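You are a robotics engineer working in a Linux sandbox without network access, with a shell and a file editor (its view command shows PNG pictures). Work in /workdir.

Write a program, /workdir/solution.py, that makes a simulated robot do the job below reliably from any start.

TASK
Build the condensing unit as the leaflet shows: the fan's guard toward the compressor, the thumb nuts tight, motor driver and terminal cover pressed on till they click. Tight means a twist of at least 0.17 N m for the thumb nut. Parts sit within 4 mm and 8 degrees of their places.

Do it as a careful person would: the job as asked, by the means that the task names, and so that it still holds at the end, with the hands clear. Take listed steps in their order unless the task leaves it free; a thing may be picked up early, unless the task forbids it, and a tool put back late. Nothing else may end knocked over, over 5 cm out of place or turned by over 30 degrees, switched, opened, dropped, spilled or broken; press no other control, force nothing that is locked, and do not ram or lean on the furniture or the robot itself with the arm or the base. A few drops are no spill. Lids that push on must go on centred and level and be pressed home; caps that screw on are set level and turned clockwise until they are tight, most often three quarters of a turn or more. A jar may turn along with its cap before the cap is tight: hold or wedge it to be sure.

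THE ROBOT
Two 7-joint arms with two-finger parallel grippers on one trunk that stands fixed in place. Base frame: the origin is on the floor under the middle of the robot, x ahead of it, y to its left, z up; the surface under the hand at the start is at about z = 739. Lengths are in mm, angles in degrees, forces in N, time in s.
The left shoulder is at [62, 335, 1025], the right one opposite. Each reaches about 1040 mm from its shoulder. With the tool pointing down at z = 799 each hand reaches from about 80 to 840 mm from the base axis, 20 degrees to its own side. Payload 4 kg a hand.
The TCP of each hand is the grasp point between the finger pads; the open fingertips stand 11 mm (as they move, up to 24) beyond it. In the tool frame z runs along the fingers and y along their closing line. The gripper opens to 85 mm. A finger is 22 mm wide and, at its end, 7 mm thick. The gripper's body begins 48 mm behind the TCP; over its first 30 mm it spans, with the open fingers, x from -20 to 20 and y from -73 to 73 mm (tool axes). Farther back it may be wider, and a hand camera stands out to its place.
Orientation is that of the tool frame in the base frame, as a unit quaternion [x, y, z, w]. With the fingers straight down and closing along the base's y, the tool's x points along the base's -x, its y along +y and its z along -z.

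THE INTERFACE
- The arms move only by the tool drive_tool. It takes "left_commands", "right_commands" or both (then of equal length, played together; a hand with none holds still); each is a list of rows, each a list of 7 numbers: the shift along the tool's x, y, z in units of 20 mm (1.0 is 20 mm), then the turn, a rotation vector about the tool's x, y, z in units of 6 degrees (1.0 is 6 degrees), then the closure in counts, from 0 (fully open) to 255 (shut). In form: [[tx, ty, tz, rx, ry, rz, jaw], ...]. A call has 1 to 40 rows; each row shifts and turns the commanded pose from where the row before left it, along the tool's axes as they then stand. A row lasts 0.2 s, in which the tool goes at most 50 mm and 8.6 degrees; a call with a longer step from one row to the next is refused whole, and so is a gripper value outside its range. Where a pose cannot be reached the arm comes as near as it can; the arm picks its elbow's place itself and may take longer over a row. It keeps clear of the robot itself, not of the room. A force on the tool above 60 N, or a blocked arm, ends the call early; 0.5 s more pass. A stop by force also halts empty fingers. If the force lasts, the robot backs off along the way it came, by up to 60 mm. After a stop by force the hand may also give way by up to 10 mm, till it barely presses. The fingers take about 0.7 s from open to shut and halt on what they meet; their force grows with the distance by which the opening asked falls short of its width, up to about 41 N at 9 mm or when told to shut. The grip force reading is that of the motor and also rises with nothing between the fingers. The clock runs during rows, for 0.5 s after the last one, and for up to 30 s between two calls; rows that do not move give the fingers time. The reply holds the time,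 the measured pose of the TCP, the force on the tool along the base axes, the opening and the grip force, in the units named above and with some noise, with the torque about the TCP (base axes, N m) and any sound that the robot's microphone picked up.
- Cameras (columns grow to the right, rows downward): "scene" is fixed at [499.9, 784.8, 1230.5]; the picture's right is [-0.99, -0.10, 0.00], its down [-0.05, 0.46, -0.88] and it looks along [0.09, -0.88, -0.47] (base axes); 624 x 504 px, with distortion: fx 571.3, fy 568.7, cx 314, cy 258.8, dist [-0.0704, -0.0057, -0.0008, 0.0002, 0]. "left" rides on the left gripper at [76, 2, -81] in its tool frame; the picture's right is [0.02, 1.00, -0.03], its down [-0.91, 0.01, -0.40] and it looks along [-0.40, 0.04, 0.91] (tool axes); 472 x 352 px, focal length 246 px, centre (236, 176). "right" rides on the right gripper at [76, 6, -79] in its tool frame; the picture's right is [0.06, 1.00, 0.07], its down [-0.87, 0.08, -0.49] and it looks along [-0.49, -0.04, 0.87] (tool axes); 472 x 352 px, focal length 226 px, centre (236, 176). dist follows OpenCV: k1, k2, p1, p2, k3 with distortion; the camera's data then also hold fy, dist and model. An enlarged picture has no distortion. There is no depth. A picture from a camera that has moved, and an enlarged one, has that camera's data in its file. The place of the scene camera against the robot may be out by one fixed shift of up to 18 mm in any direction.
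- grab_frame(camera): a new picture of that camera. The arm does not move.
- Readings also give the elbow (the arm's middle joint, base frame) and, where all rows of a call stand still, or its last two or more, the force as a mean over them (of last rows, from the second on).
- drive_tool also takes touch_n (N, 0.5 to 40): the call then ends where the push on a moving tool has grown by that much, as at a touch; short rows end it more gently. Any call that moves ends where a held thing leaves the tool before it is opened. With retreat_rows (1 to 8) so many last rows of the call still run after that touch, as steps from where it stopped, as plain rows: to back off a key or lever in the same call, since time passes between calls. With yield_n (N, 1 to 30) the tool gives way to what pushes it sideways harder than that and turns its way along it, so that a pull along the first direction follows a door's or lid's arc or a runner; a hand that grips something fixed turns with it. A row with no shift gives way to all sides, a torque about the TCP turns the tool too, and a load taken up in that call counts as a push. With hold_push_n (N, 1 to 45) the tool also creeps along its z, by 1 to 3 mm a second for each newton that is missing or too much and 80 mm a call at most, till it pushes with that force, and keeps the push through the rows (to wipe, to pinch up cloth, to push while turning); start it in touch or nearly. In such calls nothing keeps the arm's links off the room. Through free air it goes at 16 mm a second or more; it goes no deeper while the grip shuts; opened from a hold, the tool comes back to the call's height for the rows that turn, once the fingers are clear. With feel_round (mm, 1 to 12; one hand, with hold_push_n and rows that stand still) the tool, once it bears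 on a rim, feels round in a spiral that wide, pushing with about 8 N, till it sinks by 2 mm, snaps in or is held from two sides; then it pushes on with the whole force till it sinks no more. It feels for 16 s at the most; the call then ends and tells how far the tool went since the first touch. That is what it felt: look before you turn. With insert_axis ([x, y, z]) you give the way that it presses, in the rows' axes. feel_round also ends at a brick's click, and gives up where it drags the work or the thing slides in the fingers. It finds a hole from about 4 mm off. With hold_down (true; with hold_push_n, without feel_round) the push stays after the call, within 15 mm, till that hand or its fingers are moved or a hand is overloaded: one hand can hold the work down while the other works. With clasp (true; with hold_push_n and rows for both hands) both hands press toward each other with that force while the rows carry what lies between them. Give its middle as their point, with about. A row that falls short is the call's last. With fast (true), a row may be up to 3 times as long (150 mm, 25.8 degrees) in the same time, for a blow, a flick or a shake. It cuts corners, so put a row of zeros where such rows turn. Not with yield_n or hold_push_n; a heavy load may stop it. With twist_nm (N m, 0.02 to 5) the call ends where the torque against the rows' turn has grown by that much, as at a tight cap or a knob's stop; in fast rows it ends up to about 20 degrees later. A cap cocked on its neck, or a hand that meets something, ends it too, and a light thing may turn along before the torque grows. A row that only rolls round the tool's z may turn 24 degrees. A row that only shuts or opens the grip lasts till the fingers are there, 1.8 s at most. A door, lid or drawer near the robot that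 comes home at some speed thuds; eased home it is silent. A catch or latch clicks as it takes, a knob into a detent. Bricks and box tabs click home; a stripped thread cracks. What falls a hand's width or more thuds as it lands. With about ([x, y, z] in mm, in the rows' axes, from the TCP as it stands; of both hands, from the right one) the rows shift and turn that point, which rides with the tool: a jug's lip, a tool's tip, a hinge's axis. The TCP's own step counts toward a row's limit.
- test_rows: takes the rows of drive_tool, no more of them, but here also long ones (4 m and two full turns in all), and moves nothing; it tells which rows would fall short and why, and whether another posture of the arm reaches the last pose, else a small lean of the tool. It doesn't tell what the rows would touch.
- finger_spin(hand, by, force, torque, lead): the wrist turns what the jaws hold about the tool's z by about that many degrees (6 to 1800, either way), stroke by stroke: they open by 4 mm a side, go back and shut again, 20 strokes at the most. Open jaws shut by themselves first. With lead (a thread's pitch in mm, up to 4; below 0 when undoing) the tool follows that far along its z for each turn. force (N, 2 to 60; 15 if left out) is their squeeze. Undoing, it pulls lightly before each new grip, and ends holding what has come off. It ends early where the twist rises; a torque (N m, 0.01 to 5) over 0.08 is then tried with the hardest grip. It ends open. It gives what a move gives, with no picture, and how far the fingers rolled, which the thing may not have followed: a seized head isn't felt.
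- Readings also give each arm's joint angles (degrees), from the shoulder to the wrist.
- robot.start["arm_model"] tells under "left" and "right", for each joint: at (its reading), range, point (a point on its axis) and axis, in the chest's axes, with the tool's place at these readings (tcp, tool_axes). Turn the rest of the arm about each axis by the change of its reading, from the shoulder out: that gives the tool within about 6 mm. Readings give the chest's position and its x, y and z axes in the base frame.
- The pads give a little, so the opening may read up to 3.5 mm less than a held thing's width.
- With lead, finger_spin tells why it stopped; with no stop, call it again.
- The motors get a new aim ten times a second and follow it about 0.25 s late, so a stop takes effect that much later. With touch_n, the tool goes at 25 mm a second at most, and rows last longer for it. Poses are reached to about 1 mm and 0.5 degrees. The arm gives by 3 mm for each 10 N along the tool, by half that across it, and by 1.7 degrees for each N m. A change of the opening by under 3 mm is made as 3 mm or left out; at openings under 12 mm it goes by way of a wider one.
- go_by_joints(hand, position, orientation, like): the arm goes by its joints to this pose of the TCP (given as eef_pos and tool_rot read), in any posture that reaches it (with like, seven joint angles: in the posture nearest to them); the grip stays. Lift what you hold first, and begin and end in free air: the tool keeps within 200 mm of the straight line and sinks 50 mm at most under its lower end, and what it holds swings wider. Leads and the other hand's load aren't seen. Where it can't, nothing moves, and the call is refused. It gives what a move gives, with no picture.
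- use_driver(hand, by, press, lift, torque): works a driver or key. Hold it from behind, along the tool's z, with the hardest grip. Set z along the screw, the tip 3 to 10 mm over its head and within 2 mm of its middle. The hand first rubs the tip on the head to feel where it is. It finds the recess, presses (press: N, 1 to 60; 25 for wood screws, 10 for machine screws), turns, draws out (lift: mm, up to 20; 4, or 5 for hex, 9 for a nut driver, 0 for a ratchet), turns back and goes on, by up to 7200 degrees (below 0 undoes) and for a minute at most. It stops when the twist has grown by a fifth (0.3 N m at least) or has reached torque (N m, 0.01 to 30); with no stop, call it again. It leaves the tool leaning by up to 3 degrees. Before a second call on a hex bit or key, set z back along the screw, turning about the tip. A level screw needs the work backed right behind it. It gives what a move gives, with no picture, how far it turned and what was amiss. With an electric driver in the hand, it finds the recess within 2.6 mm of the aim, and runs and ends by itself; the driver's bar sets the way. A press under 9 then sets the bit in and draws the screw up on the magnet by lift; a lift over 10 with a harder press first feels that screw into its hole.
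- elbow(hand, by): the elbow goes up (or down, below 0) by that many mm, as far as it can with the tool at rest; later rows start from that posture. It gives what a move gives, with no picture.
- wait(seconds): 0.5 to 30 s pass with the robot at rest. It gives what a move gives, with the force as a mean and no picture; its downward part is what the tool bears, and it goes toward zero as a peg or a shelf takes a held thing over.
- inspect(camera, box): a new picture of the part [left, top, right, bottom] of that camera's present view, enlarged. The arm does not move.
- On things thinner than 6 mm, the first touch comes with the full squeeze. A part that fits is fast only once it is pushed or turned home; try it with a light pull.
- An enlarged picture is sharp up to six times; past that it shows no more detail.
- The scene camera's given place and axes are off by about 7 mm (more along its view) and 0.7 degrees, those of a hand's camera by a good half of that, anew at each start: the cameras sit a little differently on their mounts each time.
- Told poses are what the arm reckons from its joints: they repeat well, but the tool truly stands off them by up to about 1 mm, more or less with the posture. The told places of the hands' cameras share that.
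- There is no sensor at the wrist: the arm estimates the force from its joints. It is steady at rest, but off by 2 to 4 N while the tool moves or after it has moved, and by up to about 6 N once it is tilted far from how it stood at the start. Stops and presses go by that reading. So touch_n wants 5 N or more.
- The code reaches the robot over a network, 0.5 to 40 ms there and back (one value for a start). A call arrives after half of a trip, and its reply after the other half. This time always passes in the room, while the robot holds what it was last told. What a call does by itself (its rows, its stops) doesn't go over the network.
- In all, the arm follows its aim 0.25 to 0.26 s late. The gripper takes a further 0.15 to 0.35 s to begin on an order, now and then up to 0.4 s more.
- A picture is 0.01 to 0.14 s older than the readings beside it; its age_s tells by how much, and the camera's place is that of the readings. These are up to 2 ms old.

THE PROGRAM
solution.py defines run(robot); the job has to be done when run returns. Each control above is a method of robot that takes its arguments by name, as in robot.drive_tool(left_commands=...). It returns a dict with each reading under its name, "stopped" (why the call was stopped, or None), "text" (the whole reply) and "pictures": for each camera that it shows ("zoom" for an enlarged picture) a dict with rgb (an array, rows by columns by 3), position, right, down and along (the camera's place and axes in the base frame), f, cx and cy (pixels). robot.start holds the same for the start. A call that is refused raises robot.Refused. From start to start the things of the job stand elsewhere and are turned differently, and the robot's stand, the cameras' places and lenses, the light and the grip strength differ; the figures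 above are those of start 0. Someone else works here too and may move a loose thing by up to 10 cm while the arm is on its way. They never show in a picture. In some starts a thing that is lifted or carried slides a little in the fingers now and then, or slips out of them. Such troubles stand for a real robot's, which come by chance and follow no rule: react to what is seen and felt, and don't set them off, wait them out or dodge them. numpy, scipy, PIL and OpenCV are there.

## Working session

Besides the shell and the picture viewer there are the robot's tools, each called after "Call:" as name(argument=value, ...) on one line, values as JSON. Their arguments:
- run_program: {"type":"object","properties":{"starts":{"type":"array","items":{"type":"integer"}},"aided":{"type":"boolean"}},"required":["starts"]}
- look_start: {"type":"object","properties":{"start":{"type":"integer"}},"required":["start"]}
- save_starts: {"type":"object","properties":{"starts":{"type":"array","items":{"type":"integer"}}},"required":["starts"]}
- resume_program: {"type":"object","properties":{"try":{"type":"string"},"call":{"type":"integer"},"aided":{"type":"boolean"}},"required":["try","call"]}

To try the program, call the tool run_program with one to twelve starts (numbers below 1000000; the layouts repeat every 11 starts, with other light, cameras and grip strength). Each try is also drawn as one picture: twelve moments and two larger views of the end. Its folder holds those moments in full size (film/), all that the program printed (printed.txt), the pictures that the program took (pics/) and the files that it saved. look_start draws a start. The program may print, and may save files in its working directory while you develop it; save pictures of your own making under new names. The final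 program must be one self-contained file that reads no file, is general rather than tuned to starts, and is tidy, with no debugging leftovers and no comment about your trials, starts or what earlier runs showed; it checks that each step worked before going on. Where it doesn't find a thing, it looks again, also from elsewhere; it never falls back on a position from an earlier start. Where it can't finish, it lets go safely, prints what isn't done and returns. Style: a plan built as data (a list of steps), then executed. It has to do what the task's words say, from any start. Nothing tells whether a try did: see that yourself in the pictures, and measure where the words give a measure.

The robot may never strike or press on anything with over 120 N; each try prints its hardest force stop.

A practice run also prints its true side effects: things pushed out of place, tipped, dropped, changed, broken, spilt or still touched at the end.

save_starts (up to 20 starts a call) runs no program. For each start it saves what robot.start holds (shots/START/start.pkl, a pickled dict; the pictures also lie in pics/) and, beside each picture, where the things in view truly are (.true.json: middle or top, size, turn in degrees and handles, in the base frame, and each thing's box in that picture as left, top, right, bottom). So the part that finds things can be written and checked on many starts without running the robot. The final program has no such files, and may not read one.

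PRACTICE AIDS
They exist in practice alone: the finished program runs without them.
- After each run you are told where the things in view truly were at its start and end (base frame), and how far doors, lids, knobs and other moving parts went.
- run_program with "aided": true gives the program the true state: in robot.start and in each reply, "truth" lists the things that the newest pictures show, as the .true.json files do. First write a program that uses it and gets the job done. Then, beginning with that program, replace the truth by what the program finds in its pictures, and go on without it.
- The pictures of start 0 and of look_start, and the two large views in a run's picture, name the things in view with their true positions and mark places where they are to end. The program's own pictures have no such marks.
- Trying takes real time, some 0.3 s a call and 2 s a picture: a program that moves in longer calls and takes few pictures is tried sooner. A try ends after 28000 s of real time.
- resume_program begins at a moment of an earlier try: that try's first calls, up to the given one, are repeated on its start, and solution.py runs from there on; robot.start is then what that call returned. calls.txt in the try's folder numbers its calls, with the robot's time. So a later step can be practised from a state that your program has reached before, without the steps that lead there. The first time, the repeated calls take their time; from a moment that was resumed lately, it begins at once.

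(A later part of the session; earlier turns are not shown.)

```bash
cd /workdir && ls -la . src dev && wc -l src/* && cat dev/build.sh
```

```text
.:
total 120
drwxr-xr-x 10 agent agent  4096 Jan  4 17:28 .
drwxr-xr-x 22 root  root   4096 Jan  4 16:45 ..
drwxr-xr-x  2 agent agent  4096 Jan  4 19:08 __pycache__
drwxr-xr-x  2 agent agent  4096 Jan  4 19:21 dev
drwxr-xr-x  2 agent agent  4096 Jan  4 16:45 pics
drwxr-xr-x 41 agent agent  4096 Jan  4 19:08 runs
drwxr-xr-x 33 agent agent  4096 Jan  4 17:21 shots
-rw-r--r--  1 agent agent 78199 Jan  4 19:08 solution.py
drwxr-xr-x  2 agent agent  4096 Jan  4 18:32 src
drwxr-xr-x  3 agent agent  4096 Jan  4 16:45 start0
drwxr-xr-x  2 agent agent  4096 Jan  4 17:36 view

dev:
total 188
drwxr-xr-x  2 agent agent  4096 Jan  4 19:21 .
drwxr-xr-x 10 agent agent  4096 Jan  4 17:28 ..
-rw-r--r--  1 agent agent   457 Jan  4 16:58 C0.pkl
-rw-r--r--  1 agent agent 14276 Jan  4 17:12 ba.pkl
-rw-r--r--  1 agent agent  4813 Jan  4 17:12 ba.py
-rw-r--r--  1 agent agent  5119 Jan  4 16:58 base.py
-rwxr-xr-x  1 agent agent   223 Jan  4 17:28 build.sh
-rw-r--r--  1 agent agent  1384 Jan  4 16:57 cal0.py
-rw-r--r--  1 agent agent   457 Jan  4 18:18 cal_018_0.pkl
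-rw-r--r--  1 agent agent   457 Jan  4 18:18 cal_018_1.pkl
-rw-r--r--  1 agent agent   457 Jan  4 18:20 cal_018_10.pkl
-rw-r--r--  1 agent agent   457 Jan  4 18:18 cal_018_2.pkl
-rw-r--r--  1 agent agent   457 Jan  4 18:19 cal_018_3.pkl
-rw-r--r--  1 agent agent   457 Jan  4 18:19 cal_018_4.pkl
-rw-r--r--  1 agent agent   457 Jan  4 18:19 cal_018_5.pkl
-rw-r--r--  1 agent agent   457 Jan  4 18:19 cal_018_6.pkl
-rw-r--r--  1 agent agent   457 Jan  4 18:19 cal_018_7.pkl
-rw-r--r--  1 agent agent   457 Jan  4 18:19 cal_018_8.pkl
-rw-r--r--  1 agent agent   457 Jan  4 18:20 cal_018_9.pkl
-rw-r--r--  1 agent agent   948 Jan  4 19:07 lg.py
-rw-r--r--  1 agent agent  3243 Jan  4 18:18 lib.py
-rw-r--r--  1 agent agent   535 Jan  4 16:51 mosaic.py
-rw-r--r--  1 agent agent   939 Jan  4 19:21 plan_test.py
-rw-r--r--  1 agent agent  9052 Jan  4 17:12 pmodels.py
-rw-r--r--  1 agent agent   195 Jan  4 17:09 reset.py
-rw-r--r--  1 agent agent  3356 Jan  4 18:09 seed.py
-rw-r--r--  1 agent agent   551 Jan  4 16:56 sheet.py
-rw-r--r--  1 agent agent   504 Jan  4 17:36 snaps.py
-rw-r--r--  1 agent agent   264 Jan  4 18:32 st.py
-rw-r--r--  1 agent agent  4608 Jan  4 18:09 state.py
-rw-r--r--  1 agent agent  1049 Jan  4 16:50 survey.py
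-rw-r--r--  1 agent agent  1058 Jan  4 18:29 t.py
-rw-r--r--  1 agent agent   934 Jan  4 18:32 t2.py
-rw-r--r--  1 agent agent  1018 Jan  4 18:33 t3.py
-rw-r--r--  1 agent agent  1213 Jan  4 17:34 x1.py
-rw-r--r--  1 agent agent  2045 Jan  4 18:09 x2.py
-rw-r--r--  1 agent agent  1223 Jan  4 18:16 x3.py
-rw-r--r--  1 agent agent   706 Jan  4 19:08 x4.py
-rw-r--r--  1 agent agent   667 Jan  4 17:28 x_cal.py

src:
total 112
drwxr-xr-x  2 agent agent  4096 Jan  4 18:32 .
drwxr-xr-x 10 agent agent  4096 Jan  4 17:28 ..
-rw-r--r--  1 agent agent   749 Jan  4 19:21 00_head.py
-rw-r--r--  1 agent agent  3347 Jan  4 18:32 01_dev.py
-rw-r--r--  1 agent agent  7673 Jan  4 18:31 10_geometry.py
-rw-r--r--  1 agent agent  8738 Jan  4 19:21 20_models.py
-rw-r--r--  1 agent agent  5528 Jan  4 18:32 30_view.py
-rw-r--r--  1 agent agent  4442 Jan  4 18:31 35_fit.py
-rw-r--r--  1 agent agent  6250 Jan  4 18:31 37_colour.py
-rw-r--r--  1 agent agent  9728 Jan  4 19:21 40_arm.py
-rw-r--r--  1 agent agent  6668 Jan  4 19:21 50_bench.py
-rw-r--r--  1 agent agent  8171 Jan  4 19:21 55_search.py
-rw-r--r--  1 agent agent  2920 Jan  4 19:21 60_grips.py
-rw-r--r--  1 agent agent 12943 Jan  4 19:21 70_skills.py
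-rw-r--r--  1 agent agent  3200 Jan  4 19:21 80_plan.py
   22 src/00_head.py
   37 src/01_dev.py
  180 src/10_geometry.py
  167 src/20_models.py
  105 src/30_view.py
   82 src/35_fit.py
  108 src/37_colour.py
  189 src/40_arm.py
  146 src/50_bench.py
  165 src/55_search.py
   63 src/60_grips.py
  274 src/70_skills.py
   75 src/80_plan.py
 1613 total
#!/bin/bash
# build.sh [final] [extra file]
cd /workdir
if [ "$1" = final ]; then cat src/*.py | grep -v '# DEV$' > solution.py; else cat src/*.py $1 > solution.py; fi
python3 -m py_compile solution.py && wc -l solution.py
```

```bash
cd /workdir && cat src/00_head.py src/01_dev.py src/10_geometry.py src/20_models.py
```

```text
"""Builds the condensing unit of the leaflet with two arms and their hand cameras.

Every part has a mesh, which is fitted to the edges in enlarged pictures: on the bench, in the hand and in its seat.
PLAN lists the steps; each one is checked by sight, touch or sound before the next begins.
Lengths are in mm and angles in degrees. Meshes and seats are drawn at one nominal size and scaled to what is seen.
"""
import itertools
import re
from contextlib import suppress
from dataclasses import dataclass
from functools import lru_cache

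import cv2
import numpy as np
from scipy.spatial import cKDTree
from scipy.spatial.transform import Rotation

UP = np.array([0.0, 0.0, 1.0])


class Trouble(Exception):
    """A step did not go as it should."""
import pickle, os, time  # DEV
np.set_printoptions(precision=2, suppress=True, linewidth=200)  # DEV
COUNT = [0, 0]  # DEV
def dev(*a): print(f"[{COUNT[1]}]", *[round(float(x), 2) if isinstance(x, (float, np.floating)) else x for x in a], flush=True, file=open('dev.txt', 'a') if os.path.exists('log.txt') else None)  # DEV
def snap(tag, views, items, others=(), seed=None):  # DEV
    if not os.path.exists('printed.txt'): return  # DEV
    os.makedirs('snaps', exist_ok=True); ims = []; COUNT[0] += 1  # DEV
    for v in views:  # DEV
        im = np.clip(255 * (v.rgb[:, :, ::-1] / 255) ** .8, 0, 255).astype(np.uint8).copy()  # DEV
        for mesh, T in items:  # DEV
            loc, n, rim = v.trace(mesh, T, others, 3)  # DEV
            for p, r in zip(np.rint(v.project(carry(T, loc))).astype(int), rim): im[p[1], p[0]] = (255, 0, 255) if r else (0, 220, 0)  # DEV
        cv2.putText(im, f'{COUNT[0]} [{COUNT[1]}] {tag}', (5, 15), 0, .5, (0, 0, 255), 1); ims.append(im)  # DEV
    cv2.imwrite(f'snaps/{COUNT[0]:03d}_{COUNT[1]}_{tag.replace(" ", "_")}.png', np.hstack(ims))  # DEV
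    names = {id(k.mesh): n for n, k in globals().items() if isinstance(k, Kind)}  # DEV
    pickle.dump(dict(views=[pack(v) for v in views], items=[(names.get(id(m)), T) for m, T in items], others=[(names.get(id(m)), T) for m, T in others], seed=seed), open(f'snaps/{COUNT[0]:03d}.pkl', 'wb'))  # DEV
class Spy:  # DEV
    def __init__(s, robot): s.robot = robot; s.start = robot.start; s.Refused = robot.Refused; s.log = open('log.txt', 'w'); s.truth = robot.start.get('truth')  # DEV
    def __getattr__(s, name):  # DEV
        def call(**k):  # DEV
            r = getattr(s.robot, name)(**k); COUNT[1] += 1; s.truth = r.get('truth')  # DEV
            a = k.get('hand') or k.get('camera') or ('left' if 'left_commands' in k else 'right')  # DEV
            extra = [l for l in r['text'].split('\n') if not l.startswith(('left_', 'right_', 'chest', 't:', 'left joints', 'right joints'))]  # DEV
            print(COUNT[1], name, {x: (len(y) if x.endswith('commands') else y) for x, y in k.items()}, *[r.get(x) for x in ('t', a + '_eef_pos', a + '_ft_force', a + '_wrist_torque', a + '_finger_gap', a + '_finger_force', a + '_joint angles') if x in r], extra if name != 'inspect' else '', file=s.log, flush=True)  # DEV
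            return r  # DEV
        return call  # DEV
def pack(v): return dict(frame=v.frame, f=v.f, centre=v.centre, png=cv2.imencode('.png', v.rgb.astype(np.uint8))[1], tool=v.covers[0][1], gap=v.gap)  # DEV
STATE = None; T0 = time.time()  # DEV
def checkpoint(bench, todo):  # DEV
    dev('==', todo[0][0], round(time.time() - T0)); names = {id(k): n for n, k in globals().items() if isinstance(k, Kind)}  # DEV
    os.makedirs('states', exist_ok=True); pickle.dump((todo[0][0], bench.level, bench.scale, [(names[id(t.kind)], t.frame, t.built, t.clicked) for t in bench.things], [(a.correction, a.opening) for a in bench.arms]), open(f'states/{COUNT[1]}.pkl', 'wb'))  # DEV
def resume(bench, todo):  # DEV
    if STATE is None: return todo  # DEV
    name, bench.level, bench.scale, things, arms = STATE  # DEV
    bench.things = [Thing(globals()[n], *rest) for n, *rest in things]  # DEV
    for a, (c, o) in zip(bench.arms, arms): a.correction, a.opening = c, o  # DEV
    return todo[[s[0] for s in todo].index(name):]  # DEV


# ---------------------------------------------------------------- geometry

def pose(at=(0, 0, 0), yaw=0.0, pitch=0.0, roll=0.0):
    """A 4 x 4 frame: turned about z, then about its y, then about its x."""
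    angles = np.radians([yaw, pitch, roll])
    (cz, cy, cx), (sz, sy, sx) = np.cos(angles), np.sin(angles)
    return np.array([[cz * cy, cz * sy * sx - sz * cx, cz * sy * cx + sz * sx, at[0]],
                     [sz * cy, sz * sy * sx + cz * cx, sz * sy * cx - cz * sx, at[1]],
                     [-sy, cy * sx, cy * cx, at[2]],
                     [0, 0, 0, 1.0]])


def twist(vector):
    """The frame of a shift (mm) and a rotation vector (degrees)."""
    frame = pose(vector[:3])
    frame[:3, :3] = Rotation.from_rotvec(vector[3:6], degrees=True).as_matrix()
    return frame


def untwist(frame):
    return np.r_[frame[:3, 3], Rotation.from_matrix(frame[:3, :3]).as_rotvec(degrees=True)]


def inv(frame):
    return np.linalg.inv(frame)


def carry(frame, points):
    return np.asarray(points, float) @ frame[:3, :3].T + frame[:3, 3]


def sized(frame, scale):
    return frame * [scale, scale, scale, 1]


def scale_of(frame):
    return norm(frame[:3, 0])


def rigid(frame):
    return sized(frame, 1 / scale_of(frame))


def raised(frame, by):
    return pose((0, 0, by)) @ frame


def turned(frame, yaw):
    """The frame, turned about the vertical through its origin."""
    return pose(frame[:3, 3], yaw) @ pose(-frame[:3, 3]) @ frame


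def unit(vectors):
    return vectors / (np.linalg.norm(vectors, axis=-1, keepdims=True) + 1e-12)


def norm(vector):
    return float(np.linalg.norm(vector))


def heading(vector):
    return float(np.degrees(np.arctan2(vector[1], vector[0])))


def wrap(angle, period=360.0):
    return (angle + period / 2) % period - period / 2


def tilt_of(frame):
    return float(np.degrees(np.arccos(np.clip(frame[2, 2] / scale_of(frame), -1, 1))))


def lathe(profile, colours, frame=np.eye(4), sides=32):
    """A loft of circles; the profile lists (radius, height) from the bottom, round the outside, to the top."""
    a = np.linspace(0, 2 * np.pi, sides, endpoint=False)
    return carry(frame, [np.c_[r * np.cos(a), r * np.sin(a), np.full(sides, z)] for r, z in profile]), colours


def oblong(profile, colours, frame=np.eye(4)):
    """A loft of rectangles; the profile lists (half length, half width, height)."""
    return carry(frame, [[(x, y, z), (-x, y, z), (-x, -y, z), (x, -y, z)] for x, y, z in profile]), colours


def block(x, y, bottom, top, colour, frame=np.eye(4)):
    return oblong([(0, 0, bottom), (x, y, bottom), (x, y, top), (0, 0, top)], colour, frame)


def bevelled(x, y, top, bevel, colour):
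    def ring(a, b, cut, z):
        return [(sx * u, sy * v, z) for sx, sy in ((1, 1), (-1, 1), (-1, -1), (1, -1))
                for u, v in ((a, b - cut), (a - cut, b))[::sx * sy]]

    face = (x - bevel, y - bevel, 0.05)
    return np.array([ring(0, 0, 0, 0), ring(*face, 0), ring(x, y, bevel, bevel), ring(x, y, bevel, top - bevel),
                     ring(*face, top), ring(0, 0, 0, top)], float), colour


def prism(outline, bottom, top, colour, frame=np.eye(4)):
    outline = np.asarray(outline, float)
    middle = np.zeros_like(outline) + outline.mean(0)
    layers = [(middle, bottom), (outline, bottom), (outline, top), (middle, top)]
    return carry(frame, [np.c_[ring, np.full(len(ring), z)] for ring, z in layers]), colour


def tube(path, radius, colour):
    """A round tube along a path of (x, z) points."""
    path = np.asarray(path, float)
    legs = unit(np.diff(path, axis=0))
    ways = np.r_[legs[:1], legs[:-1] + legs[1:], legs[-1:]]
    return np.array([lathe([(radius, 0)], colour, pose((x, 0, z), pitch=heading(way[::-1])), 20)[0][0]
                     for (x, z), way in zip(path, ways)]), colour


class Mesh:
    """Coloured four-sided faces and the edges between them, made from lofts."""

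    def __init__(self, *lofts):
        quads, colours, edges, sides = [], [], [], []
        for rings, colour in lofts:
            bands, count = len(rings) - 1, rings.shape[1]
            names = colour.split()
            ahead = np.roll(rings, -1, 1)
            index = len(colours) + np.arange(bands * count).reshape(bands, count)
            quads.append(np.stack([rings[:-1], ahead[:-1], ahead[1:], rings[1:]], 2).reshape(-1, 4, 3))
            colours += [names[min(band, len(names) - 1)] for band in range(bands) for _ in range(count)]
            edges += [np.stack([rings[:-1], rings[1:]], 2), np.stack([rings[1:-1], ahead[1:-1]], 2)]
            sides += [np.stack([index, np.roll(index, 1, 1)], 2), np.stack([index[:-1], index[1:]], 2)]
        self.quads = q = np.concatenate(quads)
        self.colours = np.array(colours)
        self.edges = np.concatenate([e.reshape(-1, 2, 3) for e in edges])
        self.sides = np.concatenate([s.reshape(-1, 2) for s in sides])
        spans = np.cross(q[:, 2] - q[:, 0], q[:, 3] - q[:, 1]) / 2
        self.normals, self.areas, self.centres = unit(spans), np.linalg.norm(spans, axis=1), q.mean(1)
        one, other = self.sides.T
        bent = (self.normals[one] * self.normals[other]).sum(1) < 0.8
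        self.creased = bent | (self.colours[one] != self.colours[other])
        self.low, self.high = q.min((0, 1)), q.max((0, 1))
        self.corners = np.array(list(itertools.product(*zip(self.low, self.high))))
        self.middle = (self.low + self.high) / 2

    def facing(self, eye):
        return ((eye - self.centres) * self.normals).sum(1) > 0

    def scatter(self, count):
        """Points spread over the surface, and the faces that they lie on."""
        faces = np.searchsorted(np.cumsum(self.areas), (np.arange(count) + 0.5) / count * self.areas.sum())
        u, v = ((np.arange(count)[:, None] * step + 0.5) % 1 for step in (0.7548777, 0.5698403))
        a, b, c, d = self.quads[faces].transpose(1, 0, 2)
        return (a + u * (b - a)) * (1 - v) + (d + u * (c - d)) * v, faces

    def hides(self, eye, points, margin=0.4):
        """Which points lie behind the surface as seen from the eye."""
        hidden = np.zeros(len(points), bool)
        rays = points - eye
        with np.errstate(divide="ignore", invalid="ignore"):
            spans = np.sort([(self.low - eye) / rays, (self.high - eye) / rays], axis=0)
        near = np.flatnonzero(np.maximum(spans[0].max(1), 0) < np.minimum(spans[1].min(1), 1))
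        front = self.facing(eye)
        if len(near) and front.any():
            quads, normals, ways = self.quads[front] - eye, self.normals[front], unit(rays[near])
            walls = unit(np.cross(np.roll(quads, -1, 1), quads)).astype(np.float32)
            inside = np.ones((len(near), len(quads)), bool)
            for k in range(4):
                inside &= ways.astype(np.float32) @ walls[:, k].T >= -1e-7
            ray, face = np.nonzero(inside)
            depth = (quads[face, 0] * normals[face]).sum(1) / np.minimum((ways[ray] * normals[face]).sum(1), -1e-9)
            hidden[near[ray[depth < np.linalg.norm(rays[near[ray]], axis=1) - margin]]] = True
        return hidden

    def outline(self, eye, spacing):
        """Evenly spaced places (edge, share of its length) on the creases and the silhouette."""
        one, other = self.facing(eye)[self.sides.T]
        edges = np.flatnonzero((one != other) | (self.creased & one))
        lengths = np.linalg.norm(np.diff(self.edges[edges], axis=1)[:, 0], axis=1)
        ends = np.cumsum(lengths)
        along = np.arange(spacing / 2, lengths.sum(), spacing)
        k = np.searchsorted(ends, along)
        return edges[k], 1 - (ends[k] - along) / lengths[k], (one != other)[edges[k]]


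# ---------------------------------------------------------------- the parts and the hand

COMPRESSOR_SEAT = pose((78, 18, 28))
FEET = [pose(yaw=angle) @ pose((62, 0, 0)) for angle in (120, 0, 240)]
STUDS = [(COMPRESSOR_SEAT @ foot)[:2, 3] for foot in FEET]
SLOT = pose((-75, 20, 0))
RING = pose((-22, -68, 0))


def port(x, y, top, neck):
    return lathe([(5, top - 12 - neck), (5, top - 14), (7.6, top - 12), (7.6, top), (5.7, top), (4.5, top - 1.3),
                  (4.5, top - 10), (0, top - 10)], "copper", pose((x, y, 0)), 24)


def pan_mesh():
    def cup(bore, frame):
        return lathe([(bore + 3, 12), (bore + 3, 32), (bore + 1.3, 32), (bore, 29), (bore, 12), (bore - 1, 12)],
                     "grey", frame)

    def walls(x, y, top, colour, frame):
        shape = [(4, 12), (3, 12), (3, top - 0.3), (1.5, top), (0, top - 3), (0, 12), (-1, 12)]
        return oblong([(x + out, y + out, z) for out, z in shape], colour, frame)

    studs = [lathe([(3.95, 12), (3.95, 41.4), (2.75, 43), (0, 43)], "grey", pose((x, y, 0)), 16) for x, y in STUDS]
    return Mesh(bevelled(160, 100, 12, 2.6, "white"), *studs,
                cup(11.7, pose((-109, 80, 0))), cup(11.7, pose((-109, -40, 0))), cup(20.8, RING),
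                walls(13.3, 46.8, 30, "grey", SLOT), walls(35.5, 13.5, 20, "black", pose((112, -76, 0))),
                block(40, 8, 11, 12.1, "blue", pose((-100, -86, 0))))


def compressor_mesh():
    eyes = [lathe([(4.5, 0), (11.7, 0), (11.7, 4), (4.5, 4), (4.5, 0), (5, 0)], "black", foot, 24) for foot in FEET]
    legs = [prism([(-47, -19.1), (-5.5, -10.1), (-5.5, 10.1), (-47, 19.1)], 0, 4, "black", foot) for foot in FEET]
    return Mesh(*eyes, *legs, port(-16, 8, 114, 22),
                lathe([(0, 2), (27.9, 2), (27.9, 67), (28.4, 68.3), (28.4, 73), (25, 82), (0, 83)], "black"),
                lathe([(9, 80), (9, 91.2), (8, 92.2), (0, 92.2)], "yellow", pose((11, -6, 0))),
                lathe([(0, 18), (4, 18), (11.3, 24), (11.3, 66), (4, 72), (4, 82), (5, 82), (5, 87.3), (4, 88.3),
                       (0, 88.3)], "black black black black copper blue", pose((20, 34.6, 0)), 24))


def driver_mesh():
    fins = [block(0.85, 12, 37, 50, "grey", pose((x, 0, 0))) for x in np.linspace(-32, 32, 13)]
    return Mesh(bevelled(35, 13, 34, 2, "blue"), block(33, 12, 34, 37, "grey"),
                block(25, 13.1, 13.8, 27.2, "white"), *fins)


def condenser_mesh():
    headers = [lathe([(0, 0), (11, 0), (11, 116), (7.6, 116), (7.6, 130), (5.7, 130), (4.5, 128.7), (4.5, 120),
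                      (0, 120)], "grey grey grey copper", pose((0, y, 0)), 24) for y in (-60, 60)]
    return Mesh(*headers, block(8.9, 55, 24.5, 113.6, "grey"))


def pipe_mesh(span, radius, length, colour):
    bend = [(span / 2 - 16.4 * t * t, 34 - 16.4 * (1 - t) ** 2) for t in np.linspace(0, 1, 7)]
    half = [(span / 2, 0), *bend]
    return Mesh(tube([(-x, z) for x, z in half] + half[::-1], 3.95, "copper"),
                lathe([(3.95, -length - 7), (radius, -length), (radius, length), (3.95, length + 7)], colour,
                      pose((0, 0, 34), pitch=90), 24))


@dataclass(eq=False)
class Kind:
    """A kind of thing, and how it is taken."""
    name: str
    mesh: Mesh
    period: float           # the turn after which it looks the same, 0 if it is round
    width: float = 0        # between the pads
    grip: float = 0         # height of the middle of the grip
    depth: float = 0        # lowest height of the fingertips
    squeeze: float = 12     # how far under the width the jaws are told to go
    weight: float = 0       # N, where it matters
    bearings: tuple = (0,)  # where the hand's camera may be, seen from the part
    leans: tuple = (0,)     # sideways leans of the hand that the grip allows
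    pegs: tuple = ((0, 0, 0),)  # the points that have to meet the seat

    def __post_init__(self):
        self.points = self.mesh.scatter(int(min(self.mesh.areas.sum() / 14, 7000)))[0]

    @property
    def turns(self):
        return [pose(yaw=yaw) for yaw in np.arange(0, 360, self.period or 15)]


PAN = Kind("base pan", pan_mesh(), 360)
BOARD = Kind("parts board", Mesh(block(90, 120, 0, 15, "wood")), 180)
MOUNT = Kind("mount", Mesh(lathe([(4.5, 0), (14, 0), (14, 5), (12.5, 8), (14, 11), (14, 16), (4.5, 16), (4.5, 0)],
                                 "black")), 0, width=27, grip=11, depth=3, squeeze=5)
NUT = Kind("thumb nut", Mesh(lathe([(4, 0), (7, 0), (7, 5), (11.9, 5), (11.9, 14.6), (10.6, 16), (4, 16), (4, 0)],
                                   "yellow")), 0, width=24.5, grip=12, depth=4)
COVER = Kind("terminal cover", Mesh(lathe([(0, 0), (12.65, 0), (12.65, 16.8), (11.45, 18), (0, 18)], "yellow")), 0,
             width=25.3, grip=13, depth=6)
COMPRESSOR = Kind("compressor", compressor_mesh(), 360, width=56, grip=66, depth=52, weight=7,
                  bearings=(15, 30, 45, 60, 75, 90, 105, 195, 210, 225, 240, 255, 270, 285),
                  pegs=tuple(foot[:3, 3] for foot in FEET))
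DRIVER = Kind("motor driver", driver_mesh(), 180, width=26, grip=30, depth=16, pegs=((-35, 0, 0), (35, 0, 0)))
FAN = Kind("fan", Mesh(block(12.5, 46, 0, 92, "black")), 360, width=25, grip=78, depth=60, bearings=(90, 270),
           pegs=((0, -46, 0), (0, 46, 0)))
RECEIVER = Kind("receiver", Mesh(lathe([(0, 0), (20, 0), (20, 89), (16, 100), (5, 106)], "red"), port(0, 0, 130, 12)),
                0, width=40, grip=84, depth=72)
CONDENSER = Kind("condenser", condenser_mesh(), 180, width=18, grip=107, depth=95, bearings=(90,),
                 pegs=((0, -60, 0), (0, 60, 0)))
LIQUID_PIPE = Kind("liquid pipe", pipe_mesh(91.4, 10.9, 20, "black"), 180, width=21, grip=34, depth=20,
                   leans=(0, -12, 12, -24, 24), pegs=((-45.7, 0, 0), (45.7, 0, 0)))
DISCHARGE_PIPE = Kind("discharge pipe", pipe_mesh(179.3, 8.9, 28, "copper"), 180, width=17.5, grip=34, depth=20,
                      leans=(0, -12, 12, -24, 24), pegs=((-89.65, 0, 0), (89.65, 0, 0)))

WIDE = 85.0


def fingertip(gap):
    """How far the fingertips stand beyond the TCP; they swing on links."""
    return np.sqrt(57.5 ** 2 - (gap / 2 - 5.5) ** 2) - 32.8


def pads_mesh(gap):
    tip, arc = fingertip(gap), np.radians(np.linspace(0, 90, 5))
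    half = [(11, tip - 37.5), *zip(6.1 + 4.9 * np.cos(arc), tip - 4.9 + 4.9 * np.sin(arc))]
    outline = half + [(-x, z) for x, z in half[::-1]]
    rings = [np.array([(x, -gap / 2 - y, z) for x, z in outline]) for y in (0.1, 2.05, 6.7)]
    rings = [0 * rings[0] + rings[0].mean(0), *rings, 0 * rings[-1] + rings[-1].mean(0)]
    return Mesh(*[(carry(pose(yaw=yaw), rings), "black black grey") for yaw in (0, 180)])


@lru_cache(maxsize=None)
def fingers_mesh(gap, pads=True):
    """What the fingers hide from the hand's camera."""
    tip, y, lofts = fingertip(gap), gap / 2, []
    for side in (pose(), pose(yaw=180)):
        links = [(y + 1, tip - 40), (5, -85), (75, -90), (y + 33, tip - 46), (y + 10, tip - 37)]
        lofts += [block(8, 4, tip - 45, tip - 5, "black", side @ pose((0, y + 10.6, 0))),
                  prism(links, -16, 16, "black", side @ pose(yaw=90, roll=90))]
        if pads:
            lofts.append(block(12, 4.2, tip - 38, tip + 0.8, "black", side @ pose((0, y + 3.4, 0))))
    return Mesh(*lofts)


def hand_boxes(gap):
    """Boxes round the half of the hand with y above 0, as their low and high corners."""
    tip, y = fingertip(gap), gap / 2
    return np.array([[(-11, y, tip - 38), (11, y + 7, tip + 1)],
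                     [(-7, y + 7, tip - 38), (7, y + 14, tip - 5)],
                     [(-14, y + 1, tip - 50), (14, y + 16, tip - 37)],
                     [(-15, y, tip - 60), (15, y + 33, tip - 43)],
                     [(-18, y / 2 + 4, -60), (18, y / 2 + 50, tip - 60)],
                     [(-20, 0, -95), (20, 30, -48)],
                     [(-16, 0, -95), (16, y / 4 + 63, -58)],
                     [(-56, 0, -122), (0, 22, -82)],
                     [(30, 0, -128), (106, 21, -76)],
                     [(0, 0, -170), (74, 48, -140)],
                     [(-42, 0, -330), (42, 42, -95)]]).transpose(1, 0, 2)


def hand_corners(gap):
    return np.array([(x, side * y, z) for box in hand_boxes(gap).transpose(1, 2, 0)
                     for x, y, z, side in itertools.product(*box, (1, -1))])


def hand_clearance(tool, gap, points):
    """The least distance from the hand to any of the points, up to 40 mm."""
    local = carry(inv(tool), points)
    local[:, 1] = np.abs(local[:, 1])
    local = local[(local[:, 2] < 65) & (local[:, 1] < 115) & (np.abs(local[:, 0] - 25) < 120), None]
    low, high = hand_boxes(gap)
    outside = np.maximum(np.maximum(low - local, local - high), 0)
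    return float(np.sqrt((outside ** 2).sum(2).min(initial=1600)))
```

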